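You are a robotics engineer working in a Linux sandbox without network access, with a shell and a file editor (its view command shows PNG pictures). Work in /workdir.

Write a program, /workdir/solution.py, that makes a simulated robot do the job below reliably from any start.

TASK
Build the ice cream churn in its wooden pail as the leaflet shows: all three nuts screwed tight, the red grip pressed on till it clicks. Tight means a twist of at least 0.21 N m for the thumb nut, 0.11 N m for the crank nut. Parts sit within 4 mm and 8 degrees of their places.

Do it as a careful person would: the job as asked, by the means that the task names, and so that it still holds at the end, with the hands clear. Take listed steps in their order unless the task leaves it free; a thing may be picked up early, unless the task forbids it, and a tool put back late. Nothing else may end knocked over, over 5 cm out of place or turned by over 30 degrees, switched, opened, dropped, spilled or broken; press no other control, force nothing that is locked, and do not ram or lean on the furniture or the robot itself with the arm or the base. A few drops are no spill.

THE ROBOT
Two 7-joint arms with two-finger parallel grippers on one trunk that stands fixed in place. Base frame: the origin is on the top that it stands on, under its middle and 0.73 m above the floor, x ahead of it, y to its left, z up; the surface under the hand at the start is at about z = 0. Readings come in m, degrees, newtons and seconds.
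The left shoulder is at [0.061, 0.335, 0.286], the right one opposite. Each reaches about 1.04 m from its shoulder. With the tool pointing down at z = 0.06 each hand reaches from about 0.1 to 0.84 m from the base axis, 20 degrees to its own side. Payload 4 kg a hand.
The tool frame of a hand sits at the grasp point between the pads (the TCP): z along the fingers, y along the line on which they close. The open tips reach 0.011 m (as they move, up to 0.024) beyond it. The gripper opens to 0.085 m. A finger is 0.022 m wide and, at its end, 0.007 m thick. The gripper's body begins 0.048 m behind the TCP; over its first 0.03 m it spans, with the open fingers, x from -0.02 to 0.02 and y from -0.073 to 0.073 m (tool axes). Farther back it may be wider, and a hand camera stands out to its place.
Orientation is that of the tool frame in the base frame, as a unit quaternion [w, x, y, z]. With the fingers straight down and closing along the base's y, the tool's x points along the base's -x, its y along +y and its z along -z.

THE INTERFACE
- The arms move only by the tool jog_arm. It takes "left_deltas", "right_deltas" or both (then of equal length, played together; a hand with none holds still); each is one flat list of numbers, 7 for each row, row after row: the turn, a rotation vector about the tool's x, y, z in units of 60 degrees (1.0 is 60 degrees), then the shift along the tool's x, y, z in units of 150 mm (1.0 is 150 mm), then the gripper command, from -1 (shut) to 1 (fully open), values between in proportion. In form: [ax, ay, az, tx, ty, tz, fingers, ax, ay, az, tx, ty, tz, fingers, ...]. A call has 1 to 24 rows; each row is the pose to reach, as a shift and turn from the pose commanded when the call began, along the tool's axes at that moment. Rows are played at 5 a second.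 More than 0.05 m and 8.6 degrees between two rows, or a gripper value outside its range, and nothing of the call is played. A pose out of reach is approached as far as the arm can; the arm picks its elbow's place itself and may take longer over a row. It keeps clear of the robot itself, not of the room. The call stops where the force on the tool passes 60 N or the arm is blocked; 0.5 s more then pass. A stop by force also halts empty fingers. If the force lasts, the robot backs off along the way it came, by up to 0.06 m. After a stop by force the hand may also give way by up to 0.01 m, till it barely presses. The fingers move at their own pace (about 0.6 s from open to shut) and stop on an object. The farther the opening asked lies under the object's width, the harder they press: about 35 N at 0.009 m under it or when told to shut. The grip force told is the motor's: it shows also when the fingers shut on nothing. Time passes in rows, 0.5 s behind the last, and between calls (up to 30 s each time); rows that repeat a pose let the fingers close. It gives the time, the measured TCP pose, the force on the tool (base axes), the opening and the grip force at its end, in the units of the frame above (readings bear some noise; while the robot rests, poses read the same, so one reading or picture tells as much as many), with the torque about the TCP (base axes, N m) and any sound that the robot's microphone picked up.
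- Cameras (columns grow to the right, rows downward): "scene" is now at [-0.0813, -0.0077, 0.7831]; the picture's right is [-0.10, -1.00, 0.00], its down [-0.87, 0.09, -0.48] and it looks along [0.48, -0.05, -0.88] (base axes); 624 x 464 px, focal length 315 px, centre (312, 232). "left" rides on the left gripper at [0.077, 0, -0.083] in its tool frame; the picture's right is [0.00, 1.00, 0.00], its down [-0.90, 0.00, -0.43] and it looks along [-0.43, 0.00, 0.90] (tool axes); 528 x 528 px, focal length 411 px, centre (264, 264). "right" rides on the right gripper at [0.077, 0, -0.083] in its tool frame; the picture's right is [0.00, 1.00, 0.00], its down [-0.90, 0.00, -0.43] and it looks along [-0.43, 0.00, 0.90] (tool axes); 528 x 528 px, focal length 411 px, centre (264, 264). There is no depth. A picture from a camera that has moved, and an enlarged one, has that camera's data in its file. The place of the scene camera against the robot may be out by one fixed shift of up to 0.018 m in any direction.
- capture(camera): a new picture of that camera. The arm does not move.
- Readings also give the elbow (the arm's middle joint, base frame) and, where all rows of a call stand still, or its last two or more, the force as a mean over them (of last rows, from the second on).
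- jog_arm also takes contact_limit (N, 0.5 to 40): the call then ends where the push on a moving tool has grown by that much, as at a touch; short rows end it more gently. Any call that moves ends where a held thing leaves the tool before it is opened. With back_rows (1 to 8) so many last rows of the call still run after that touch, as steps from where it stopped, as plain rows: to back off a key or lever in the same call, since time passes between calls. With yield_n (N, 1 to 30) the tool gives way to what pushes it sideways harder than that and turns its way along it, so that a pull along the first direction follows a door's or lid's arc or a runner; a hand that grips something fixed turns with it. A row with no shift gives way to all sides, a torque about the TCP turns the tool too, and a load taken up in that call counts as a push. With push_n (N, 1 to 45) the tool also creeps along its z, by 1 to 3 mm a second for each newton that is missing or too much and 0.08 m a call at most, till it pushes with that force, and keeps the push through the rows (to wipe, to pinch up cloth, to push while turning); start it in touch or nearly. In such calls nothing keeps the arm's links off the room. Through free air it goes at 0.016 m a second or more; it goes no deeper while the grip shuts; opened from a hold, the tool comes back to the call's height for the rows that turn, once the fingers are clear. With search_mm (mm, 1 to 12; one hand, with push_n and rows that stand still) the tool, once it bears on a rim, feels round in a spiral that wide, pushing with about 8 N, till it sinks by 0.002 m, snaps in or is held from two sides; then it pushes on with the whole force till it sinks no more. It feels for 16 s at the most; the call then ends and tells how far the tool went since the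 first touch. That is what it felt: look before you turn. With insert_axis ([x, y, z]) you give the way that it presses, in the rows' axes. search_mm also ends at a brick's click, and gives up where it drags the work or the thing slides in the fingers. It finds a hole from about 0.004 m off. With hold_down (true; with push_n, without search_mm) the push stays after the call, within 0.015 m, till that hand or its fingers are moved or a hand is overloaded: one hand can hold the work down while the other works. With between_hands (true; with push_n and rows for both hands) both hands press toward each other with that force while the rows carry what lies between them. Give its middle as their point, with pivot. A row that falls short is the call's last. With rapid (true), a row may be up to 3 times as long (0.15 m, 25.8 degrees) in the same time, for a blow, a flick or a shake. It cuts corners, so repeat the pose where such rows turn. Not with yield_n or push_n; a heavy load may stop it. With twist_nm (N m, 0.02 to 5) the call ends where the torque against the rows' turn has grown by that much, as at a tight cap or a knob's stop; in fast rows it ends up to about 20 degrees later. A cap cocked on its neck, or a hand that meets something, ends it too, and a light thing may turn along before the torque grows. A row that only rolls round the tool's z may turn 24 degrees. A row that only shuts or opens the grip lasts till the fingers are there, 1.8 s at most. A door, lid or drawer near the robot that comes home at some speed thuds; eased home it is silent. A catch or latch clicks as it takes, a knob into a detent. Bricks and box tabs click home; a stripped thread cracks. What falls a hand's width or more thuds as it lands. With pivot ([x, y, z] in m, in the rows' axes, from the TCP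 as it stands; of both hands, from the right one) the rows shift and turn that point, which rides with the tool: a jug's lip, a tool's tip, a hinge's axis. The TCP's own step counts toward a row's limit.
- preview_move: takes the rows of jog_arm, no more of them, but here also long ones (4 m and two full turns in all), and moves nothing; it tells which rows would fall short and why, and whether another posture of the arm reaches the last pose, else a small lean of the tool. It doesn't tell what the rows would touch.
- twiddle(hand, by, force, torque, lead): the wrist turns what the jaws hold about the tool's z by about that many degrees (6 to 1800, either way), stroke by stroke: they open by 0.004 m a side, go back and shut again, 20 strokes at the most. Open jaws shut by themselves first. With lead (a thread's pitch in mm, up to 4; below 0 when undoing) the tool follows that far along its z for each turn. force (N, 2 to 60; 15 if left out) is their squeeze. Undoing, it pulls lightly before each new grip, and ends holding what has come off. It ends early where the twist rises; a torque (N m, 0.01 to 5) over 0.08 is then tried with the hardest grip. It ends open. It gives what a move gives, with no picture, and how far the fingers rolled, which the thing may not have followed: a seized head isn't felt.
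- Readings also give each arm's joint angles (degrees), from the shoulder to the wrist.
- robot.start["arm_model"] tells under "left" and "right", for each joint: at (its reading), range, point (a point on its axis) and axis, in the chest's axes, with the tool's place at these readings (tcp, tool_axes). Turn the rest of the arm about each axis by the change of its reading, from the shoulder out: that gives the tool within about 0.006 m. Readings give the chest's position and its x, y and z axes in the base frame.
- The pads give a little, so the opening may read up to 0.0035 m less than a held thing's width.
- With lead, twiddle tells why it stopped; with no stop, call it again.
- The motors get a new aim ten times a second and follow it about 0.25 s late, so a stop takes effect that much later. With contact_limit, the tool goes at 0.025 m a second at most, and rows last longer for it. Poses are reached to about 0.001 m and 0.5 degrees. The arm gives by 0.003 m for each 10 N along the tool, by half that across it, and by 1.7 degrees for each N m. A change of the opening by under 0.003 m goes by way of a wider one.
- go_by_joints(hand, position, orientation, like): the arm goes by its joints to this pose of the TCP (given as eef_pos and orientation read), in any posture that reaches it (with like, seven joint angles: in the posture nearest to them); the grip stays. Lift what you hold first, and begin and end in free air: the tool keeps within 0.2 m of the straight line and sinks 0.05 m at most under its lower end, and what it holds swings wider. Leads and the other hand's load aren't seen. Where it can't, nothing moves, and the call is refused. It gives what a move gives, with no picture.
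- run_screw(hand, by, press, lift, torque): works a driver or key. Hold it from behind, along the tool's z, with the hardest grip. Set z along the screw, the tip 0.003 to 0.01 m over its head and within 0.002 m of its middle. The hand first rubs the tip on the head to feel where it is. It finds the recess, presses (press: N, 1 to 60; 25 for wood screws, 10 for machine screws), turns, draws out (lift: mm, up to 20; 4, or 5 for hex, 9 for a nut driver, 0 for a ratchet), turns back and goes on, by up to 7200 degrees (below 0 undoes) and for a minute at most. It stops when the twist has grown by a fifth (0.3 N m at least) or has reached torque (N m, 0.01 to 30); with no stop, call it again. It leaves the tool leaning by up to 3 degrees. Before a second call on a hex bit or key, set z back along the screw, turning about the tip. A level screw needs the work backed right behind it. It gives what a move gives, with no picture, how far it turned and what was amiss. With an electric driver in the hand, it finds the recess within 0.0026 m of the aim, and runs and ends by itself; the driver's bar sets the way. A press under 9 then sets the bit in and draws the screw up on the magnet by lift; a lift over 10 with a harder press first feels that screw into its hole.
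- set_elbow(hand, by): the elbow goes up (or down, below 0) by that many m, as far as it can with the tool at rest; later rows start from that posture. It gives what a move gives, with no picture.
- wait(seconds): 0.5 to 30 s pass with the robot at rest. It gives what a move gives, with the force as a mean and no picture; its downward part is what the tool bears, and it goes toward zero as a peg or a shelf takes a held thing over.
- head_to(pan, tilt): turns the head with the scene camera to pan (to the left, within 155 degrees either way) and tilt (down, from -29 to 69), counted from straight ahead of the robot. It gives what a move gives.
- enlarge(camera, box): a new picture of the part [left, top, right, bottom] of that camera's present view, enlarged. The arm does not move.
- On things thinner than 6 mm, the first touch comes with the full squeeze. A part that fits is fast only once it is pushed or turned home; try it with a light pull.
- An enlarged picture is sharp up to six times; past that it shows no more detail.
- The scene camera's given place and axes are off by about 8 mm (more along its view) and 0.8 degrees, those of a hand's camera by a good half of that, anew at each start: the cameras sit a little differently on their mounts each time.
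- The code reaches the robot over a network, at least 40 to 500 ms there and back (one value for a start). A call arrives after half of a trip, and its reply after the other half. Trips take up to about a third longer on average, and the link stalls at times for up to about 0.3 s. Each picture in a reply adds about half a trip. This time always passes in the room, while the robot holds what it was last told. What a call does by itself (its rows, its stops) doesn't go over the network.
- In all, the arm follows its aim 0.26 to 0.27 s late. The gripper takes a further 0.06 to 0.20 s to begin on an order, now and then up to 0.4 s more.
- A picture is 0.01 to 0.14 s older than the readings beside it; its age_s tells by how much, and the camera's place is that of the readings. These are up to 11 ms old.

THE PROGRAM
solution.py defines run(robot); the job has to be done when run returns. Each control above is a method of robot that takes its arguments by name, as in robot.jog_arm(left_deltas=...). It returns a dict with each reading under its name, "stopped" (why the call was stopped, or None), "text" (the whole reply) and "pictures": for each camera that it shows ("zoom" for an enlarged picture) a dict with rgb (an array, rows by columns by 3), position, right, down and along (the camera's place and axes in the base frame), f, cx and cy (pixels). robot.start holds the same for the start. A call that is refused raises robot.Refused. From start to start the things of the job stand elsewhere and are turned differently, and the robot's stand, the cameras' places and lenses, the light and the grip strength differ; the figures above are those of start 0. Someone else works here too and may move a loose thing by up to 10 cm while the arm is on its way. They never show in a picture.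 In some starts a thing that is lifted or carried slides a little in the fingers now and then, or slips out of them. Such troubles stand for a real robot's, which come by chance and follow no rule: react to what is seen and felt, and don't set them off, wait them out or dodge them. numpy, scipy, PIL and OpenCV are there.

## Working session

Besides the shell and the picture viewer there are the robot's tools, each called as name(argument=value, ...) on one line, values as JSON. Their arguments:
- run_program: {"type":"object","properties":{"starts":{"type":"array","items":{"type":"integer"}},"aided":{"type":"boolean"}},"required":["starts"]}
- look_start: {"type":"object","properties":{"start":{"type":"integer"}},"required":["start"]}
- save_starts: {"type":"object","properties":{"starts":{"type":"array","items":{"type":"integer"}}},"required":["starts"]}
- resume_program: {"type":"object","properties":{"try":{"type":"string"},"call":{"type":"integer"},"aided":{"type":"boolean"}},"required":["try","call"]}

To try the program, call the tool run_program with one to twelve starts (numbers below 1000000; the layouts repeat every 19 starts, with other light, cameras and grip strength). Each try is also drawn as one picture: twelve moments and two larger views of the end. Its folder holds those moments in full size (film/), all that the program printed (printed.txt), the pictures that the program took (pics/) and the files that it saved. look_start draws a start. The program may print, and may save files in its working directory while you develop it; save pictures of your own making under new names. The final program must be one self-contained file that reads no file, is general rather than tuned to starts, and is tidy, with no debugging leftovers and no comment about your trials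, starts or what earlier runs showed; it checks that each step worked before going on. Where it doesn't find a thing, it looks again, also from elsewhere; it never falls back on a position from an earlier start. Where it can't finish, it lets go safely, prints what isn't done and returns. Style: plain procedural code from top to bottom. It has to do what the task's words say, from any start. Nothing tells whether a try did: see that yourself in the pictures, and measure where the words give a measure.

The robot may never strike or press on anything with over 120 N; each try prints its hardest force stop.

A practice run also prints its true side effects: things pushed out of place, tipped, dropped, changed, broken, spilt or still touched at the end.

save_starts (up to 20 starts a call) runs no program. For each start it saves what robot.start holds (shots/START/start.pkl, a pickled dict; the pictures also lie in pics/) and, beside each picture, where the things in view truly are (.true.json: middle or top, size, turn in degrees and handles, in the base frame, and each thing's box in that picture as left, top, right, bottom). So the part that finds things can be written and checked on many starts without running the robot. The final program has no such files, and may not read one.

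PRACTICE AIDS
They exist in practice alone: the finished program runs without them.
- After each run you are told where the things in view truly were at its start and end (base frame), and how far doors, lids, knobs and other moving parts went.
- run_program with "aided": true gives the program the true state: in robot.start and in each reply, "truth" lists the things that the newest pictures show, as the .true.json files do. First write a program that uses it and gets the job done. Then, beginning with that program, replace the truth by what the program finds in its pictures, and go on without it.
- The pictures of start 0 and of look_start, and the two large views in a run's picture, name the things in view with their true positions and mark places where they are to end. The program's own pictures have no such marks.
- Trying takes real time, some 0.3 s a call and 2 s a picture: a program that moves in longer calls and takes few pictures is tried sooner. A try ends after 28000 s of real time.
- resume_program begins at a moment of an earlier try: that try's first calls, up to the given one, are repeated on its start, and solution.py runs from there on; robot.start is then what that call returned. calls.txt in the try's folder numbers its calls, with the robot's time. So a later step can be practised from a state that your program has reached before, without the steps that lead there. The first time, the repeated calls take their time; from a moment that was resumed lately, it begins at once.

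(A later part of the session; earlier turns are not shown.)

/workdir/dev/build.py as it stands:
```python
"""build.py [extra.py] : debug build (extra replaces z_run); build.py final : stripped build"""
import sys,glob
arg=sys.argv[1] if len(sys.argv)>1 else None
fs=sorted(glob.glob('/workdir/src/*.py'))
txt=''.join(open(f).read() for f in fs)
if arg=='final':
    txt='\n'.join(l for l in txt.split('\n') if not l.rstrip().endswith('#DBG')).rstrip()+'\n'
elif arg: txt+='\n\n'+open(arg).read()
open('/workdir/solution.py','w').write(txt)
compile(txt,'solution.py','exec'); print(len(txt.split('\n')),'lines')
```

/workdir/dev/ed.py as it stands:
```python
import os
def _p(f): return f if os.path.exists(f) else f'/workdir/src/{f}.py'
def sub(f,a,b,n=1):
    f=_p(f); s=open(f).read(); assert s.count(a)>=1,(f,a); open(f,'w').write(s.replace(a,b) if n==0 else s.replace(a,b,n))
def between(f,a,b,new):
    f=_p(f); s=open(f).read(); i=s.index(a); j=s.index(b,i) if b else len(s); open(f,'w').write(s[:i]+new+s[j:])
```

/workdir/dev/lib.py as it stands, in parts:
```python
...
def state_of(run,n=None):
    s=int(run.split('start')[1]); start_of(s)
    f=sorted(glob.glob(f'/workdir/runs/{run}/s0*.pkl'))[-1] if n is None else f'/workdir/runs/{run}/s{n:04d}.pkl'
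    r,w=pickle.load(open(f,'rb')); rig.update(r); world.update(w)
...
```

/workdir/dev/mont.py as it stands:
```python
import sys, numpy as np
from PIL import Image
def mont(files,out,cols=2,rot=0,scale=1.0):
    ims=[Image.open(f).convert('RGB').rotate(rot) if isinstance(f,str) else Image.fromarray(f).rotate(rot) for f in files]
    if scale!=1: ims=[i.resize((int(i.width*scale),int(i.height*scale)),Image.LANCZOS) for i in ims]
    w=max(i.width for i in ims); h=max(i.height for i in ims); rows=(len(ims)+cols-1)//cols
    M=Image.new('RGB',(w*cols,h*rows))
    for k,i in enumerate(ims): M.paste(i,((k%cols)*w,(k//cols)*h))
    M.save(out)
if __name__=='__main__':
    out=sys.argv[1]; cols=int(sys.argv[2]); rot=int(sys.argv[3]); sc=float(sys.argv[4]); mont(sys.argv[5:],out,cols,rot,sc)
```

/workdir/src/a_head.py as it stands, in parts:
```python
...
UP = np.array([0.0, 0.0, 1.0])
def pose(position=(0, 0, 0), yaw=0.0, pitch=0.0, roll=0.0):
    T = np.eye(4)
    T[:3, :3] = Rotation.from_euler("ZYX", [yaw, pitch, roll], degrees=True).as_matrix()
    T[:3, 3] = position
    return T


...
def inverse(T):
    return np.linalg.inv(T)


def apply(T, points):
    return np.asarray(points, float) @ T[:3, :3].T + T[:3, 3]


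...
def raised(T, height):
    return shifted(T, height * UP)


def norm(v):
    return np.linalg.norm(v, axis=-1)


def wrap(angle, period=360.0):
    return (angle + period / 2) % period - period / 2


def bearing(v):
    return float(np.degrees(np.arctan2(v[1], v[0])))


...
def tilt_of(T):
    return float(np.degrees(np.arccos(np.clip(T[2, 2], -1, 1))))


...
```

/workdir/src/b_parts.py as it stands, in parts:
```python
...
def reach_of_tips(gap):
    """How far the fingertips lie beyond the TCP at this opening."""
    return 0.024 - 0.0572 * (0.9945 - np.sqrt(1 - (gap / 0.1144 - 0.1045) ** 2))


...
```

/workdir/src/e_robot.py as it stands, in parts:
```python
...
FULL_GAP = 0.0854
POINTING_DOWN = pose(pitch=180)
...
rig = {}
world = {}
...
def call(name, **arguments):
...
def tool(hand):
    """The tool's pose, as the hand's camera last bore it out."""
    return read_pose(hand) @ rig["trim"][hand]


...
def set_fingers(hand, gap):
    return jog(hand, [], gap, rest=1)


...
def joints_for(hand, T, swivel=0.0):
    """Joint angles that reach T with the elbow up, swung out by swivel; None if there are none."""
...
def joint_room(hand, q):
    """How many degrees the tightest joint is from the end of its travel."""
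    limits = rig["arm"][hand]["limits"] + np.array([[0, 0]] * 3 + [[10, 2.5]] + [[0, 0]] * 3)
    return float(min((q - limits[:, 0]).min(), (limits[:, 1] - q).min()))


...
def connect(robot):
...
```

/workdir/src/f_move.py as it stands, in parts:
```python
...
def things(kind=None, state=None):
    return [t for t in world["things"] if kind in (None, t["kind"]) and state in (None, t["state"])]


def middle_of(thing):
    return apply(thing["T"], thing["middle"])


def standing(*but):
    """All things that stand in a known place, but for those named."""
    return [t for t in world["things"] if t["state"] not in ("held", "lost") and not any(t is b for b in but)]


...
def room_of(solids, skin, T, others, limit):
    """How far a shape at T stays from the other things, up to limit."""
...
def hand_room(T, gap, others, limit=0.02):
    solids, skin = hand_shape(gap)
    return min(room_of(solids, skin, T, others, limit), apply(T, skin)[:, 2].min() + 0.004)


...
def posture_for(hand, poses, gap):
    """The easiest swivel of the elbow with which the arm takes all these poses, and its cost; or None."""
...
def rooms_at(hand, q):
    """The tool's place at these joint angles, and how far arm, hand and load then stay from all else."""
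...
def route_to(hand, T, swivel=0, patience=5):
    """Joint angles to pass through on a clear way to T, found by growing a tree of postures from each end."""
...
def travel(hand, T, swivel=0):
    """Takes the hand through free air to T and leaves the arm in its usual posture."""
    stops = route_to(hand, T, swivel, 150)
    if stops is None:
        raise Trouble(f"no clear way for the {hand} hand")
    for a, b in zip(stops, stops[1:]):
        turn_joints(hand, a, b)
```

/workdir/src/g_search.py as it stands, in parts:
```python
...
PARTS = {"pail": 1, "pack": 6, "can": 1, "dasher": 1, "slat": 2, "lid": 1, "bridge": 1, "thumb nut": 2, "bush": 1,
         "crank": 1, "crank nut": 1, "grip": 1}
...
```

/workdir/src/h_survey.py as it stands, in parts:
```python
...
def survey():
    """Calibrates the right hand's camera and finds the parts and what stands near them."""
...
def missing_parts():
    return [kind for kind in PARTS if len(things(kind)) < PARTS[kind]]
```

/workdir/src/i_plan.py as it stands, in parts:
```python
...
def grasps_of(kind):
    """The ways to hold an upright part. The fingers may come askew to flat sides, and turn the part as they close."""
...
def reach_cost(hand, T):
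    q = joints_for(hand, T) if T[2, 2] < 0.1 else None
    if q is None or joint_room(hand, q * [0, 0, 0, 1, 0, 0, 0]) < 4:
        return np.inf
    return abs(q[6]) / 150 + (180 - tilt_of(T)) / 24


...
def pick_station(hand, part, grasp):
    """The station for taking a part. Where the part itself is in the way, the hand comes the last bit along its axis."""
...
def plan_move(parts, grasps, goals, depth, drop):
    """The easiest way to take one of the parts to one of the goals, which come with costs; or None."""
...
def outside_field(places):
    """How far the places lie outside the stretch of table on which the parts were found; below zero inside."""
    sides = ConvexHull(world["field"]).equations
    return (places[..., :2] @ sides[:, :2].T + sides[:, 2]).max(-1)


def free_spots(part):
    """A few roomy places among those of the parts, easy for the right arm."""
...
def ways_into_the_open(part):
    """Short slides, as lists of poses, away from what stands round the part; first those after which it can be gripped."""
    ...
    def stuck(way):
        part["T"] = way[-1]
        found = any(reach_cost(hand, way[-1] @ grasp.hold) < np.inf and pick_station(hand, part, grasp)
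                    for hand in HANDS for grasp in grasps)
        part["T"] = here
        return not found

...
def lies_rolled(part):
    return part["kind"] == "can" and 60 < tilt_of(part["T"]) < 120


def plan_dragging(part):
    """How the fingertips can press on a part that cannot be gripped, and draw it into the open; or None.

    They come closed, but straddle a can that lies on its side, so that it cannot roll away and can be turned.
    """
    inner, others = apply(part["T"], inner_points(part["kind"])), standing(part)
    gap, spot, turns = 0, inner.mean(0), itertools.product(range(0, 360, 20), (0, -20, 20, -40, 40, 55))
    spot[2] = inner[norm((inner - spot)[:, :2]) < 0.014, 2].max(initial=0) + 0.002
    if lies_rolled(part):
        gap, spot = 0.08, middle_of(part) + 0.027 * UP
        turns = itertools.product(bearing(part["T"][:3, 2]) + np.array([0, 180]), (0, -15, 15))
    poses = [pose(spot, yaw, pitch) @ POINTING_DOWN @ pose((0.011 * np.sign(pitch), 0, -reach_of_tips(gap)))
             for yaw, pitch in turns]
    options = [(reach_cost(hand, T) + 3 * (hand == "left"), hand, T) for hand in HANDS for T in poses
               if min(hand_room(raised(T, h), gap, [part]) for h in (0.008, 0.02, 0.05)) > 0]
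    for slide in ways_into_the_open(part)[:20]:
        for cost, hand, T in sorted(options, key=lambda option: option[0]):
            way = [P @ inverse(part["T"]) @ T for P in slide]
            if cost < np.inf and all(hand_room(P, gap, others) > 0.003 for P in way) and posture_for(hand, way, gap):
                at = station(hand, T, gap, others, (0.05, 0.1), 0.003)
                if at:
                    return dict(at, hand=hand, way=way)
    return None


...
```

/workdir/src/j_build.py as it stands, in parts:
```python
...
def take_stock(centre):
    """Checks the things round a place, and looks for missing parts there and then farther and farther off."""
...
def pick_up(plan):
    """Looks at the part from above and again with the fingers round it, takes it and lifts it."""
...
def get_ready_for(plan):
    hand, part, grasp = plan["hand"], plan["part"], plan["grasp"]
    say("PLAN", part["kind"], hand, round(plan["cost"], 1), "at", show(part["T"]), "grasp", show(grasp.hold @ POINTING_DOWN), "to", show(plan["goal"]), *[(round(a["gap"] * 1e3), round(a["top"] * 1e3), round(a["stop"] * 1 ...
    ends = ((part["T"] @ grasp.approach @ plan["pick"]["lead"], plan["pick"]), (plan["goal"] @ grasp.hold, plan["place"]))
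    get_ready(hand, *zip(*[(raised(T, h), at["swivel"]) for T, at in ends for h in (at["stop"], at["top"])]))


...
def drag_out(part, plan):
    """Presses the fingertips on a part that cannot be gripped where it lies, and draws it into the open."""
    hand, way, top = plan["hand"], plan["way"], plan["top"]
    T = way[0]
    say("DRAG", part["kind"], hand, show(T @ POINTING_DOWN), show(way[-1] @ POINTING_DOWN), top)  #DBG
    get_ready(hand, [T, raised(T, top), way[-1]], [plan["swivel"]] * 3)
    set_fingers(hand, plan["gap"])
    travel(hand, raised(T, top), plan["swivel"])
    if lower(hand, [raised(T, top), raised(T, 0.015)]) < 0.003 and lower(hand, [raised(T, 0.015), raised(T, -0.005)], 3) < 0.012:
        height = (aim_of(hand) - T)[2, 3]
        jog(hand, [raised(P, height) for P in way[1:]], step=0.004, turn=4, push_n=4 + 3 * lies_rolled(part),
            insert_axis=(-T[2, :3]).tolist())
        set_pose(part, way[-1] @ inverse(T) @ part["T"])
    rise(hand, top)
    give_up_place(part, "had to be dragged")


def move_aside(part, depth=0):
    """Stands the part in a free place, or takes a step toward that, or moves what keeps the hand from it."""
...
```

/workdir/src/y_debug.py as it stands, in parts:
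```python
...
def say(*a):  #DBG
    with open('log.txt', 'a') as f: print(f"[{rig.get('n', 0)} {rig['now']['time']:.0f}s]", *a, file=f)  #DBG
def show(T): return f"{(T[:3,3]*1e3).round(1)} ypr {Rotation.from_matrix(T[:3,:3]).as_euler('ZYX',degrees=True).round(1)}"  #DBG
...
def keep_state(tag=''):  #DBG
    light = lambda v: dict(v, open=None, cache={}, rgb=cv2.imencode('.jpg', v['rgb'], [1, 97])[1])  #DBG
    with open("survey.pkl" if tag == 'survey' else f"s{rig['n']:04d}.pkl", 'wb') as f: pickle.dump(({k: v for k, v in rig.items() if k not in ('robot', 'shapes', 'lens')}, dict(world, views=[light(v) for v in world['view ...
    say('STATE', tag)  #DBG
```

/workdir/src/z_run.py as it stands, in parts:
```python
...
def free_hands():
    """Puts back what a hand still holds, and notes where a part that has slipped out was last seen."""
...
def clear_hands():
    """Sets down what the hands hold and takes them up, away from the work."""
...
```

```bash
cd /workdir; cat > /tmp/t.py <<'EOF'
exec(open('/workdir/dev/lib.py').read())
for run,n in (('039_start83',243),('039_start85',167)):
    state_of(run,n); part=things('can')[0]; others=standing(part)
    W=ways_into_the_open(part); print(len(W))
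    for w in W[:12]: print('  ',((apply(w[-1],part['middle'])-middle_of(part))*1e3).round(),round(wrap(bearing(w[-1][:3,2])-bearing(w[0][:3,2]))))
    print([(t['kind'],round(room_of(part['solids'],part['skin'],part['T'],[t],0.08)*1e3)) for t in others if room_of(part['solids'],part['skin'],part['T'],[t],0.08)<0.08])
    gap,spot=0.08,middle_of(part)+0.027*UP
    for yaw in bearing(part["T"][:3, 2]) + np.array([0, 180]):
      for pitch in (0,-15,15):
        T=pose(spot, yaw, pitch) @ POINTING_DOWN @ pose((0.011 * np.sign(pitch), 0, -reach_of_tips(gap)))
        print(round(yaw),pitch,[round(hand_room(raised(T,h),gap,[part])*1e3,1) for h in (0.008,0.02,0.05)],[(t['kind'],round(hand_room(T,gap,[t])*1e3)) for t in others if hand_room(T,gap,[t])<0.02],reach_cost('right',T),posture_for('right',[T],gap))
EOF
python3 /tmp/t.py
```

```text
60
   [-27.  22.   0.] 30
   [-33.  12.   0.] 30
   [-66.  24.   0.] 90
   [-35.   0.   0.] 30
   [-6. 34.  0.] 90
   [-66.  24.   0.] 0
   [-27.  22.   0.] 0
   [-33.  12.   0.] 0
   [-17.  30.   0.] 0
   [-54.  45.   0.] 0
   [-66.  24.   0.] -90
   [-70.   0.   0.] 30
[('pail', 25), ('holder', 48), ('pack', 61), ('pack', 69), ('slat', 68), ('dasher', 0)]
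-15 0 [np.float64(4.8), np.float64(13.4), 20.0] [('pail', -3)] 0.9149134305480121 (0, 2.2601166927899263)
-15 -15 [np.float64(5.5), np.float64(14.1), 20.0] [('pail', -3)] inf None
-15 15 [np.float64(5.5), np.float64(14.1), 20.0] [('pail', -3)] 1.6780953865833363 (0, 0.7291715450351243)
165 0 [np.float64(4.8), np.float64(13.4), 20.0] [('pail', -3), ('dasher', 12)] 0.28508656945198785 (0, 2.2601166927899263)
165 -15 [np.float64(5.5), np.float64(14.1), 20.0] [('pail', -3), ('dasher', 10)] 0.7719046134166656 (0, 0.7291715450351196)
165 15 [np.float64(5.5), np.float64(14.1), 20.0] [('pail', -3)] inf None
10
   [ 54. -45.   0.] -30
   [ 54. -45.   0.] -60
   [-18.  30.   0.] 0
   [ 33. -12.   0.] 0
   [ 27. -22.   0.] 0
   [35.  0.  0.] 0
   [-35.  61.   0.] 0
   [-6. 34.  0.] 0
   [ 27. -22.   0.] -30
   [35.  0.  0.] 30
[('pail', 0), ('pack', 10), ('pack', 55), ('pack', 20), ('leaflet', 38), ('dasher', 12)]
-44 0 [np.float64(4.7), np.float64(13.3), 20.0] [('pail', -4), ('pack', 5), ('pack', 14), ('dasher', 4)] 0.7130049572784181 (0, 0.0)
-44 -15 [np.float64(5.5), np.float64(14.2), 20.0] [('pail', -4), ('pack', 8), ('pack', 13), ('dasher', 4)] 1.145108042745103 (0, 0.0)
-44 15 [np.float64(5.4), np.float64(14.1), 20.0] [('pail', -4), ('pack', 3), ('pack', 10), ('dasher', 4)] 1.477997754492978 (0, 0.0)
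136 0 [np.float64(4.7), np.float64(13.3), 20.0] [('pail', -4), ('pack', 5), ('pack', 14), ('dasher', 4)] 0.4869950427215819 (0, 0.0)
136 -15 [np.float64(5.4), np.float64(14.1), 20.0] [('pail', -3), ('pack', 3), ('pack', 11), ('dasher', 4)] 0.9720022455070217 (0, 0.0)
136 15 [np.float64(5.5), np.float64(14.2), 20.0] [('pail', -4), ('pack', 9), ('pack', 13), ('dasher', 4)] 1.3048919572548967 (0, 0.0)
```

```bash
cd /workdir; cat > /tmp/e.py <<'EOF'
exec(open('/workdir/dev/ed.py').read())
between('i_plan','''    gap, spot, turns = 0, inner.mean(0)''','''    options = [(reach_cost(hand, T) + 3''','''    gap, spot = 0.076 * lies_rolled(part), inner.mean(0)
    if gap:
        tips = [pose(middle_of(part), bearing(part["T"][:3, 2]) + flip, 0, lean) @ pose((along, 0, 0.03))
                for flip in (0, 180) for lean in (0, -12, 12, -24, 24) for along in (0, -0.025, 0.025)]
    else:
        spot[2] = inner[norm((inner - spot)[:, :2]) < 0.014, 2].max(initial=0) + 0.002
        tips = [pose(spot, yaw, pitch) @ pose((-0.011 * np.sign(pitch), 0, 0))
                for yaw in range(0, 360, 20) for pitch in (0, -20, 20, -40, 40, 55)]
    poses = [T @ POINTING_DOWN @ pose((0, 0, -reach_of_tips(gap))) for T in tips]
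''')
sub('i_plan','''               if min(hand_room(raised(T, h), gap, [part]) for h in (0.008, 0.02, 0.05)) > 0]''','''               if min(hand_room(raised(T, h), gap, [part]) for h in (0.008, 0.02, 0.05)) > 0 and hand_room(T, gap, others) > 0.003]''')
sub('j_build','push_n=4 + 3 * lies_rolled(part)','push_n=10 if plan["gap"] else 4')
EOF
python3 /tmp/e.py; python3 dev/t40.py
```

```text
[ 219.5 -203.8   48.4] ypr [165.2 -89.9  -0. ] -14.82832026345795
10.354276180267334
right [ 296.1 -224.1   93. ] ypr [-14.8   0.    0. ] [ 269.2 -188.7   93. ] ypr [15.2 -0.   0. ] 0.1 0
(np.float64(12.793781451632675), 'left')
[400.1 -78.7  50.9] ypr [ -43.6  -88.6 -180. ] -43.61705343071357
7.108909368515015
right [ 463.8 -126.6   93.2] ypr [136.4   0.   12. ] [ 508.8 -182.4   93.2] ypr [106.4   0.   12. ] 0.1 0
(np.float64(7.617477297057244), 'right')
```

```bash
cd /workdir; cat > /tmp/e.py <<'EOF'
exec(open('/workdir/dev/ed.py').read())
between('i_plan','''    def stuck(way):''','''def lies_rolled''','''    def effort(way):
        part["T"] = way[-1]
        costs = [(reach_cost(hand, way[-1] @ grasp.hold) + 3 * (hand == "left"), hand, grasp)
                 for hand in HANDS for grasp in grasps]
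        stations = ((cost, pick_station(hand, part, grasp)) for cost, hand, grasp in costs if cost < np.inf)
        least = next((cost + at["cost"] for cost, at in stations if at), np.inf)
        part["T"] = here
        return least

    return sorted([way for _, way in sorted(ways, key=lambda entry: -entry[0])[:60]], key=effort)


''')
EOF
python3 /tmp/e.py; python3 dev/t40.py; cat > dev/x_drop.py <<'EOF'
KINDS = ['can', 'dasher', 'crank', 'grip', 'crank nut', 'bush', 'slat', 'lid', 'bridge']
def fallen_ones(): return [t for t in things(state='loose') if tilt_of(t['T']) > 10 or t['T'][2, 3] > 0.004 and t['on'] is None]
def drop(kind, rnd):
    part = things(kind, 'loose')[0]
    goals = [(pose(s + UP * 0.008 * (kind == 'slat'), y), 0) for s in free_spots(part) for y in range(0, 360, 30)]
    plan = plan_move([part], grasps_of(kind), goals, 0, 0)
    if plan is None: say('NOPLAN', kind); return False
    get_ready_for(plan); pick_up(plan); hand = plan['hand']
    pail = things('pail')[0]['T'][:3, 3]
    for k in range(60):
        spot = middle_of(part) * (1, 1, 0); spot = spot + (pail - spot) * rnd.uniform(0, 0.6) + np.r_[rnd.normal(0, 0.03, 2), 0]
        if norm((spot - pail)[:2]) < 0.15 or outside_field(spot) > -0.02: continue
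        T = raised(pose(spot, rnd.uniform(0, 360)) @ inverse(part['in_hand']), rnd.uniform(0.1, 0.2))
        T = T @ pose(pitch=rnd.choice([-1, 1]) * rnd.uniform(15, 55))
        q = joints_for(hand, T)
        if q is not None and joint_room(hand, q) > 8 and rooms_at(hand, q)[1].min() > 0.015 and route_to(hand, T, 0, 3):
            travel(hand, T); break
    say('DROP', kind, show(tool(hand) @ part['in_hand']))
    set_fingers(hand, FULL_GAP); call('wait', seconds=1)
    return True
def recover(kind):
    in_order, t0 = False, rig['now']['time']
    for k in range(7):
        try:
            if not in_order:
                free_hands()
                take_stock(world.get('last seen', things('pail')[0]['T'][:3, 3]) * (1, 1, 0)); world.pop('last seen', None); in_order = True
            if not fallen_ones():
                say('RECOVERED', kind, k, round(rig['now']['time'] - t0)); return
            keep_state('aside'); move_aside(max(fallen_ones(), key=lambda t: middle_of(t)[2]))
        except Trouble as trouble:
            say('TROUBLE', trouble); keep_state('trouble'); in_order = False
            if str(trouble).startswith('not found'): break
    say('FAILED', kind, round(rig['now']['time'] - t0))
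    try: free_hands()
    except Trouble: pass
    for t in fallen_ones(): t['state'] = 'fixed'
    for k in missing_parts(): PARTS[k] = len(things(k))
def run(robot):
    connect(robot)
    rnd = np.random.default_rng(int(np.asarray(robot.start['pictures']['scene']['rgb']).sum()))
    survey(); things('pail')[0]['done'] = True
    kinds = list(rnd.permutation(KINDS[:7])) + list(rnd.permutation(KINDS[7:]))
    for kind in map(str, kinds):
        if rig['now']['time'] > 1500: break
        if not things(kind, 'loose'): continue
        try:
            if not drop(kind, rnd): continue
        except Trouble as trouble: say('TROUBLE in drop', trouble)
        recover(kind)
    clear_hands(); say('END')
EOF
python3 dev/build.py dev/x_drop.py
```

```text
[ 219.5 -203.8   48.4] ypr [165.2 -89.9  -0. ] -14.82832026345795
9.452018737792969
left [ 250.1 -202.4   92. ] ypr [165.2  -0.   12. ] [ 190.8 -215.6   92. ] ypr [-104.8   -0.    12. ] 0.1 0
(np.float64(9.93053081910812), 'right')
[400.1 -78.7  50.9] ypr [ -43.6  -88.6 -180. ] -43.61705343071357
6.135199308395386
right [ 463.8 -126.6   93.2] ypr [136.4   0.   12. ] [ 496.  -187.5   93.2] ypr [76.4 -0.  12. ] 0.1 0
(np.float64(7.370396800965404), 'right')
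2654 lines
```

run_program(starts=[100,98,105,107,109,110,106], aided=true)

```text
start 100: the program ran to its end; ended at 1916 s after 700 calls; force stops 0; side effects: none; picture: runs/040_start100/film.png
truly, at the start (base frame, m): churn pail middle [0.28, -0.3, 0.089], turned -90.0 degrees; freezer pack middle [0.429, -0.301, 0.048], turned 159.0 degrees; freezer pack middle [0.456, -0.403, 0.048], turned 179.0 degrees; freezer pack middle [0.503, -0.58, 0.048], turned -114.0 degrees; freezer pack middle [0.356, -0.127, 0.048], turned 67.0 degrees; freezer pack middle [0.432, -0.575, 0.048], turned -168.0 degrees; freezer pack middle [0.147, -0.324, 0.048], turned -34.0 degrees; scraper slat middle [0.347, 0.055, 0.054], turned 5.0 degrees; scraper slat middle [0.35, 0.015, 0.054], turned 5.0 degrees; churn can middle [0.197, -0.069, 0.054], turned -171.0 degrees; churn dasher middle [0.491, 0.038, 0.093], turned 127.0 degrees; can lid middle [0.308, -0.609, 0.014], turned -9.0 degrees; churn bridge middle [0.357, -0.466, 0.008], turned -7.0 degrees; bearing bush middle [0.419, -0.11, 0.01], turned 158.0 degrees; thumb nut middle [0.303, -0.102, 0.009], turned -102.0 degrees; thumb nut middle [0.176, 0.023, 0.009], turned 106.0 degrees
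truly, at the end (base frame, m): churn pail middle [0.28, -0.3, 0.089], turned -90.0 degrees; freezer pack middle [0.391, -0.328, 0.048], turned 111.0 degrees; freezer pack middle [0.417, -0.427, 0.048], turned 144.0 degrees; freezer pack middle [0.147, -0.324, 0.048], turned -34.0 degrees; scraper slat middle [0.348, 0.055, 0.054], turned 5.0 degrees; scraper slat middle [0.327, -0.043, 0.003], turned -127.0 degrees; churn can middle [0.492, 0.043, 0.07], turned -83.0 degrees; churn dasher middle [0.429, -0.191, 0.093], turned 21.0 degrees; churn bridge middle [0.431, 0.019, 0.018], turned 57.0 degrees; bearing bush middle [0.421, 0.025, 0.01], turned 7.0 degrees; churn crank middle [0.076, -0.526, 0.023], turned -117.0 degrees; thumb nut middle [0.303, -0.102, 0.009], turned -102.0 degrees; thumb nut middle [0.176, 0.023, 0.009], turned 106.0 degrees; crank grip middle [0.183, -0.619, 0.023], turned 46.0 degrees; lolly stick middle [0.425, 0.151, 0.065], turned 0.0 degrees; lolly stick middle [0.425, 0.181, 0.065], turned 0.0 degrees

start 98: the program ran to its end; ended at 1633 s after 603 calls; force stops 0; side effects: none; picture: runs/040_start98/film.png
truly, at the start (base frame, m): churn pail middle [0.346, -0.109, 0.089], turned -88.0 degrees; freezer pack middle [0.378, 0.111, 0.048], turned -152.0 degrees; freezer pack middle [0.465, -0.369, 0.048], turned 9.0 degrees; freezer pack middle [0.152, -0.024, 0.048], turned -102.0 degrees; freezer pack middle [0.511, -0.017, 0.048], turned -80.0 degrees; freezer pack middle [0.496, -0.132, 0.048], turned -70.0 degrees; freezer pack middle [0.543, -0.366, 0.048], turned 0.0 degrees; scraper slat middle [0.397, 0.211, 0.054], turned 0.0 degrees; scraper slat middle [0.397, 0.171, 0.054], turned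 0.0 degrees; churn can middle [0.239, 0.115, 0.054], turned -128.0 degrees; churn dasher middle [0.476, 0.079, 0.093], turned -78.0 degrees; can lid middle [0.248, -0.424, 0.014], turned 91.0 degrees; churn bridge middle [0.399, -0.28, 0.008], turned -3.0 degrees; bearing bush middle [0.52, 0.223, 0.01], turned -64.0 degrees; thumb nut middle [0.44, 0.277, 0.009], turned 98.0 degrees; thumb nut middle [0.108, 0.141, 0.009], turned 98.0 degrees
truly, at the end (base frame, m): churn pail middle [0.346, -0.109, 0.089], turned -88.0 degrees; freezer pack middle [0.377, 0.114, 0.048], turned -151.0 degrees; freezer pack middle [0.465, -0.369, 0.048], turned 9.0 degrees; freezer pack middle [0.152, -0.024, 0.048], turned -102.0 degrees; freezer pack middle [0.309, 0.194, 0.048], turned -120.0 degrees; freezer pack middle [0.234, -0.008, 0.048], turned -120.0 degrees; freezer pack middle [0.543, -0.366, 0.048], turned 0.0 degrees; scraper slat middle [0.39, 0.21, 0.054], turned 9.0 degrees; scraper slat middle [0.397, 0.172, 0.054], turned 10.0 degrees; churn can middle [0.23, 0.101, 0.054], turned 108.0 degrees; churn dasher middle [0.136, -0.182, 0.093], turned 90.0 degrees; can lid middle [0.251, -0.425, 0.014], turned 88.0 degrees; churn bridge middle [0.399, -0.28, 0.008], turned -3.0 degrees; bearing bush middle [0.384, -0.409, 0.01], turned 118.0 degrees; churn crank middle [0.483, 0.176, 0.023], turned -149.0 degrees; thumb nut middle [0.44, 0.277, 0.009], turned 98.0 degrees

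start 105: the program ran to its end; ended at 1607 s after 504 calls; force stops 0; side effects: none; picture: runs/040_start105/film.png
truly, at the start (base frame, m): churn pail middle [0.272, -0.058, 0.089], turned -88.0 degrees; freezer pack middle [0.461, 0.235, 0.048], turned -12.0 degrees; freezer pack middle [0.421, 0.033, 0.048], turned -108.0 degrees; freezer pack middle [0.394, -0.049, 0.048], turned -87.0 degrees; freezer pack middle [0.47, 0.026, 0.048], turned -90.0 degrees; freezer pack middle [0.46, -0.237, 0.048], turned -96.0 degrees; freezer pack middle [0.397, -0.313, 0.048], turned -8.0 degrees; scraper slat middle [0.369, 0.289, 0.054], turned 21.0 degrees; scraper slat middle [0.383, 0.251, 0.054], turned 21.0 degrees; churn can middle [0.209, 0.16, 0.054], turned -90.0 degrees; churn dasher middle [0.358, 0.145, 0.093], turned 130.0 degrees; can lid middle [0.29, -0.337, 0.014], turned -77.0 degrees; churn bridge middle [0.289, -0.211, 0.008], turned 1.0 degrees; bearing bush middle [0.123, -0.056, 0.01], turned 128.0 degrees; churn crank middle [0.165, -0.289, 0.023], turned -33.0 degrees; thumb nut middle [0.3, 0.306, 0.009], turned 87.0 degrees
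truly, at the end (base frame, m): churn pail middle [0.272, -0.058, 0.089], turned -89.0 degrees; freezer pack middle [0.461, 0.235, 0.048], turned -12.0 degrees; freezer pack middle [0.421, 0.033, 0.048], turned -108.0 degrees; freezer pack middle [0.394, -0.049, 0.048], turned -88.0 degrees; freezer pack middle [0.47, 0.026, 0.048], turned -90.0 degrees; freezer pack middle [0.461, -0.238, 0.048], turned -96.0 degrees; freezer pack middle [0.397, -0.313, 0.048], turned -8.0 degrees; scraper slat middle [0.367, 0.291, 0.054], turned 21.0 degrees; scraper slat middle [0.382, 0.252, 0.054], turned 22.0 degrees; churn can middle [0.209, 0.16, 0.054], turned -90.0 degrees; churn dasher middle [0.358, 0.145, 0.093], turned 130.0 degrees; can lid middle [0.29, -0.337, 0.014], turned -77.0 degrees; churn bridge middle [0.289, -0.211, 0.008], turned 0.0 degrees; bearing bush middle [0.123, -0.056, 0.01], turned 128.0 degrees; churn crank middle [0.192, -0.191, 0.038], turned 103.0 degrees; thumb nut middle [0.3, 0.306, 0.009], turned 87.0 degrees

start 107: the program ran to its end; ended at 1613 s after 585 calls; force stops 0; side effects: none; picture: runs/040_start107/film.png
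truly, at the start (base frame, m): churn pail middle [0.33, -0.2, 0.089], turned -90.0 degrees; freezer pack middle [0.362, 0.1, 0.048], turned 156.0 degrees; freezer pack middle [0.451, -0.139, 0.048], turned -91.0 degrees; freezer pack middle [0.198, -0.22, 0.048], turned -143.0 degrees; freezer pack middle [0.515, -0.188, 0.048], turned -83.0 degrees; freezer pack middle [0.457, -0.263, 0.048], turned 99.0 degrees; freezer pack middle [0.52, -0.276, 0.048], turned -90.0 degrees; scraper slat middle [0.483, 0.118, 0.054], turned -15.0 degrees; scraper slat middle [0.473, 0.08, 0.054], turned -15.0 degrees; churn can middle [0.33, 0.006, 0.054], turned 94.0 degrees; churn dasher middle [0.458, -0.011, 0.093], turned -92.0 degrees; can lid middle [0.246, -0.515, 0.014], turned -95.0 degrees; churn bridge middle [0.339, -0.35, 0.008], turned 0.0 degrees; bearing bush middle [0.564, 0.08, 0.01], turned 38.0 degrees; churn crank middle [0.368, -0.43, 0.023], turned 95.0 degrees; thumb nut middle [0.245, 0.032, 0.009], turned 97.0 degrees
truly, at the end (base frame, m): churn pail middle [0.33, -0.199, 0.089], turned -90.0 degrees; freezer pack middle [0.362, 0.1, 0.048], turned 156.0 degrees; freezer pack middle [0.453, -0.138, 0.048], turned -85.0 degrees; freezer pack middle [0.198, -0.22, 0.048], turned -143.0 degrees; freezer pack middle [0.515, -0.188, 0.048], turned -83.0 degrees; freezer pack middle [0.499, -0.102, 0.048], turned 30.0 degrees; freezer pack middle [0.52, -0.276, 0.048], turned -90.0 degrees; scraper slat middle [0.375, -0.504, 0.003], turned -120.0 degrees; scraper slat middle [0.477, 0.092, 0.054], turned -6.0 degrees; churn can middle [0.249, -0.052, 0.054], turned 13.0 degrees; churn dasher middle [0.372, -0.036, 0.023], turned -164.0 degrees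; churn bridge middle [0.339, -0.35, 0.008], turned 0.0 degrees; bearing bush middle [0.476, -0.006, 0.01], turned -141.0 degrees; thumb nut middle [0.236, 0.036, 0.009], turned 64.0 degrees; thumb nut middle [0.327, 0.187, 0.009], turned 62.0 degrees; crank grip middle [0.4, 0.147, 0.012], turned 174.0 degrees

start 109: the program ran to its end; ended at 1390 s after 530 calls; force stops 0; side effects: none; picture: runs/040_start109/film.png
truly, at the start (base frame, m): churn pail middle [0.33, 0.0, 0.089], turned -90.0 degrees; freezer pack middle [0.322, 0.254, 0.048], turned -52.0 degrees; freezer pack middle [0.46, -0.012, 0.048], turned -83.0 degrees; freezer pack middle [0.509, -0.073, 0.048], turned -108.0 degrees; freezer pack middle [0.345, 0.155, 0.048], turned 85.0 degrees; freezer pack middle [0.172, 0.09, 0.048], turned 133.0 degrees; freezer pack middle [0.468, -0.156, 0.048], turned 99.0 degrees; scraper slat middle [0.454, 0.32, 0.054], turned 8.0 degrees; scraper slat middle [0.459, 0.28, 0.054], turned 8.0 degrees; churn can middle [0.202, 0.231, 0.054], turned -97.0 degrees; churn dasher middle [0.464, 0.18, 0.093], turned -98.0 degrees; can lid middle [0.372, -0.302, 0.014], turned -104.0 degrees; churn bridge middle [0.147, -0.139, 0.008], turned -69.0 degrees; bearing bush middle [0.335, 0.386, 0.01], turned 21.0 degrees; churn crank middle [0.502, -0.361, 0.023], turned 91.0 degrees; thumb nut middle [0.273, 0.34, 0.009], turned 79.0 degrees
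truly, at the end (base frame, m): churn pail middle [0.33, 0.0, 0.089], turned -90.0 degrees; freezer pack middle [0.322, 0.254, 0.048], turned -52.0 degrees; freezer pack middle [0.46, -0.012, 0.048], turned -83.0 degrees; freezer pack middle [0.509, -0.073, 0.048], turned -108.0 degrees; freezer pack middle [0.345, 0.155, 0.048], turned 85.0 degrees; freezer pack middle [0.172, 0.09, 0.048], turned 133.0 degrees; freezer pack middle [0.468, -0.156, 0.048], turned 99.0 degrees; scraper slat middle [0.453, 0.323, 0.054], turned 8.0 degrees; scraper slat middle [0.459, 0.285, 0.054], turned 8.0 degrees; churn can middle [-0.058, 0.131, 0.048], turned 32.0 degrees; churn dasher middle [0.64, 0.393, 0.023], turned -168.0 degrees; can lid middle [0.346, -0.237, 0.014], turned -13.0 degrees; churn bridge middle [0.133, -0.084, 0.008], turned 178.0 degrees; bearing bush middle [0.293, 0.228, 0.01], turned 167.0 degrees; churn crank middle [0.409, -0.215, 0.023], turned 111.0 degrees; thumb nut middle [0.273, 0.34, 0.009], turned 79.0 degrees

start 110: the program ran to its end; ended at 1529 s after 546 calls; force stops 0; side effects: none; picture: runs/040_start110/film.png
truly, at the start (base frame, m): churn pail middle [0.272, -0.257, 0.089], turned -91.0 degrees; freezer pack middle [0.403, -0.245, 0.048], turned 116.0 degrees; freezer pack middle [0.412, -0.471, 0.048], turned 27.0 degrees; freezer pack middle [0.459, -0.386, 0.048], turned 157.0 degrees; freezer pack middle [0.439, -0.187, 0.048], turned -2.0 degrees; freezer pack middle [0.445, -0.31, 0.048], turned -48.0 degrees; freezer pack middle [0.539, -0.534, 0.048], turned -103.0 degrees; scraper slat middle [0.248, 0.107, 0.054], turned 14.0 degrees; scraper slat middle [0.258, 0.068, 0.054], turned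 14.0 degrees; churn can middle [0.081, -0.117, 0.054], turned -7.0 degrees; churn dasher middle [0.403, -0.076, 0.093], turned -83.0 degrees; can lid middle [0.309, -0.598, 0.014], turned -88.0 degrees; churn bridge middle [0.3, -0.41, 0.008], turned 0.0 degrees; bearing bush middle [0.399, 0.024, 0.01], turned 18.0 degrees; thumb nut middle [0.462, 0.111, 0.009], turned 4.0 degrees; thumb nut middle [0.114, 0.099, 0.009], turned -91.0 degrees
truly, at the end (base frame, m): churn pail middle [0.272, -0.257, 0.089], turned -91.0 degrees; freezer pack middle [0.402, -0.249, 0.048], turned 115.0 degrees; freezer pack middle [0.412, -0.471, 0.048], turned 27.0 degrees; freezer pack middle [0.459, -0.386, 0.048], turned 157.0 degrees; freezer pack middle [0.439, -0.189, 0.048], turned 0.0 degrees; freezer pack middle [0.445, -0.31, 0.048], turned -48.0 degrees; freezer pack middle [0.539, -0.534, 0.048], turned -103.0 degrees; scraper slat middle [0.248, 0.107, 0.054], turned 14.0 degrees; scraper slat middle [0.258, 0.068, 0.054], turned 14.0 degrees; churn can middle [0.146, -0.009, 0.054], turned -18.0 degrees; churn dasher middle [0.49, 0.108, 0.023], turned 41.0 degrees; can lid middle [0.239, -0.052, 0.014], turned 16.0 degrees; churn bridge middle [0.3, -0.41, 0.008], turned 0.0 degrees; bearing bush middle [0.381, -0.555, 0.01], turned -130.0 degrees; churn crank middle [0.28, -0.502, 0.023], turned -70.0 degrees; thumb nut middle [0.462, 0.111, 0.009], turned 4.0 degrees

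start 106: the program ran to its end; ended at 1536 s after 576 calls; force stops 0; side effects: lolly mould tipped; lolly mould was pushed out of place; picture: runs/040_start106/film.png
truly, at the start (base frame, m): churn pail middle [0.591, -0.399, 0.089], turned -46.0 degrees; freezer pack middle [0.657, -0.574, 0.048], turned -103.0 degrees; freezer pack middle [0.759, -0.352, 0.048], turned -109.0 degrees; freezer pack middle [0.448, -0.547, 0.048], turned 141.0 degrees; freezer pack middle [0.509, -0.046, 0.048], turned 42.0 degrees; freezer pack middle [0.717, -0.279, 0.048], turned -55.0 degrees; freezer pack middle [0.835, -0.422, 0.048], turned 84.0 degrees; scraper slat middle [0.459, -0.091, 0.054], turned 47.0 degrees; scraper slat middle [0.488, -0.118, 0.054], turned 47.0 degrees; churn can middle [0.467, -0.253, 0.054], turned -145.0 degrees; churn dasher middle [0.555, -0.176, 0.093], turned -43.0 degrees; can lid middle [0.716, -0.653, 0.014], turned -140.0 degrees; churn bridge middle [0.593, -0.742, 0.008], turned 105.0 degrees; bearing bush middle [0.431, -0.461, 0.01], turned -92.0 degrees; churn crank middle [0.848, -0.549, 0.023], turned 140.0 degrees; thumb nut middle [0.403, -0.023, 0.009], turned -20.0 degrees
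truly, at the end (base frame, m): churn pail middle [0.591, -0.399, 0.089], turned -46.0 degrees; freezer pack middle [0.657, -0.574, 0.048], turned -103.0 degrees; freezer pack middle [0.759, -0.352, 0.048], turned -109.0 degrees; freezer pack middle [0.455, -0.539, 0.048], turned 150.0 degrees; freezer pack middle [0.509, -0.046, 0.048], turned 42.0 degrees; freezer pack middle [0.717, -0.279, 0.048], turned -55.0 degrees; freezer pack middle [0.835, -0.422, 0.048], turned 84.0 degrees; scraper slat middle [0.442, -0.078, 0.054], turned 62.0 degrees; scraper slat middle [0.478, -0.097, 0.054], turned 63.0 degrees; churn can middle [0.269, -0.177, 0.049], turned -113.0 degrees; churn dasher middle [0.407, -0.344, 0.093], turned 179.0 degrees; can lid middle [0.716, -0.653, 0.014], turned -140.0 degrees; bearing bush middle [0.354, -0.463, 0.01], turned 148.0 degrees; churn crank middle [0.848, -0.549, 0.023], turned 140.0 degrees; thumb nut middle [0.403, -0.023, 0.009], turned -20.0 degrees; thumb nut middle [0.295, -0.343, 0.009], turned -154.0 degrees
```

```bash
cd /workdir; grep -hE "RECOVERED|FAILED|NOPLAN" runs/040_start*/log.txt | awk '{$1="";$2=""; print}' | sort | tr '\n' ';'; echo; cat > dev/dl <<'EOF'
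#!/bin/sh
# dl run [width] : drop test log
grep -E "DROP|TROUBLE|close |hint|PLAN|DRAG|SWUNG|RECOVERED|FAILED|refused" /workdir/runs/$1/log.txt | sed 's/ypr//g; s/np.float64//g; s/; the commanded pose.*//' | tr -s ' ' | sed -E 's/([0-9])\.[0-9]*( |\])/\1\2/g; s/\[ /[/g; s/ \]/]/g; s/ at \[[^]]*\] \[[^]]*\] grasp/ g/' | cut -c1-${2:-130}
EOF
chmod +x dev/dl; for s in 100 98 105 107 109 110 106; do echo == $s; grep -E "RECOVERED|FAILED" runs/040_start$s/log.txt | tr '\n' ' '; echo; done
```

```text
  FAILED bush 258;  FAILED bush 301;  FAILED bush 368;  FAILED bush 380;  FAILED can 114;  FAILED can 150;  FAILED can 410;  FAILED crank 395;  FAILED crank nut 291;  FAILED crank nut 567;  FAILED dasher 412;  FAILED dasher 413;  FAILED dasher 491;  FAILED grip 282;  FAILED grip 361;  FAILED slat 476;  RECOVERED bridge 0 34;  RECOVERED bush 0 39;  RECOVERED bush 2 127;  RECOVERED can 0 28;  RECOVERED can 0 30;  RECOVERED can 1 105;  RECOVERED crank 0 28;  RECOVERED crank 0 31;  RECOVERED crank 0 31;  RECOVERED crank 1 84;  RECOVERED crank 2 165;  RECOVERED crank nut 0 27;  RECOVERED crank nut 0 56;  RECOVERED crank nut 1 78;  RECOVERED crank nut 1 92;  RECOVERED crank nut 4 286;  RECOVERED dasher 1 128;  RECOVERED dasher 1 186;  RECOVERED dasher 4 256;  RECOVERED grip 2 135;  RECOVERED grip 2 157;  RECOVERED grip 3 221;  RECOVERED grip 5 322;  RECOVERED lid 0 24;  RECOVERED slat 0 37;  RECOVERED slat 0 62;  RECOVERED slat 1 140;  RECOVERED slat 1 90;  RECOVERED slat 4 376;
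== 100
[91 258s] RECOVERED dasher 1 128 [227 676s] FAILED bush 380 [253 762s] RECOVERED crank nut 0 56 [321 927s] RECOVERED grip 2 135 [341 967s] RECOVERED crank 0 28 [529 1478s] FAILED slat 476 [697 1909s] FAILED can 410 
== 98
[57 157s] RECOVERED can 0 30 [154 440s] RECOVERED dasher 4 256 [213 606s] RECOVERED slat 1 140 [279 772s] RECOVERED bush 2 127 [401 1080s] RECOVERED crank nut 4 286 [472 1283s] RECOVERED crank 2 165 [600 1630s] RECOVERED grip 5 322 
== 105
[216 713s] FAILED crank nut 567 [376 1148s] RECOVERED slat 4 376 [502 1599s] FAILED crank 395 
== 107
[74 206s] RECOVERED crank nut 1 78 [127 344s] RECOVERED can 1 105 [151 404s] RECOVERED crank 0 31 [314 848s] FAILED dasher 413 [335 899s] RECOVERED slat 0 37 [441 1213s] FAILED bush 301 [582 1610s] FAILED grip 361 
== 109
[66 182s] RECOVERED slat 0 62 [165 434s] RECOVERED grip 3 221 [196 509s] RECOVERED bush 0 39 [353 961s] FAILED dasher 412 [425 1143s] FAILED can 150 [450 1212s] RECOVERED crank 0 31 [474 1262s] RECOVERED crank nut 0 27 [498 1318s] RECOVERED lid 0 24 [527 1386s] RECOVERED bridge 0 34 
== 110
[172 503s] FAILED bush 368 [218 621s] RECOVERED crank 1 84 [393 1145s] FAILED dasher 491 [442 1274s] RECOVERED crank nut 1 92 [521 1470s] RECOVERED grip 2 157 [545 1527s] RECOVERED can 0 28 
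== 106
[90 236s] FAILED can 114 [198 534s] FAILED bush 258 [273 758s] RECOVERED dasher 1 186 [321 882s] RECOVERED slat 1 90 [464 1204s] FAILED grip 282 [574 1518s] FAILED crank nut 291 
```

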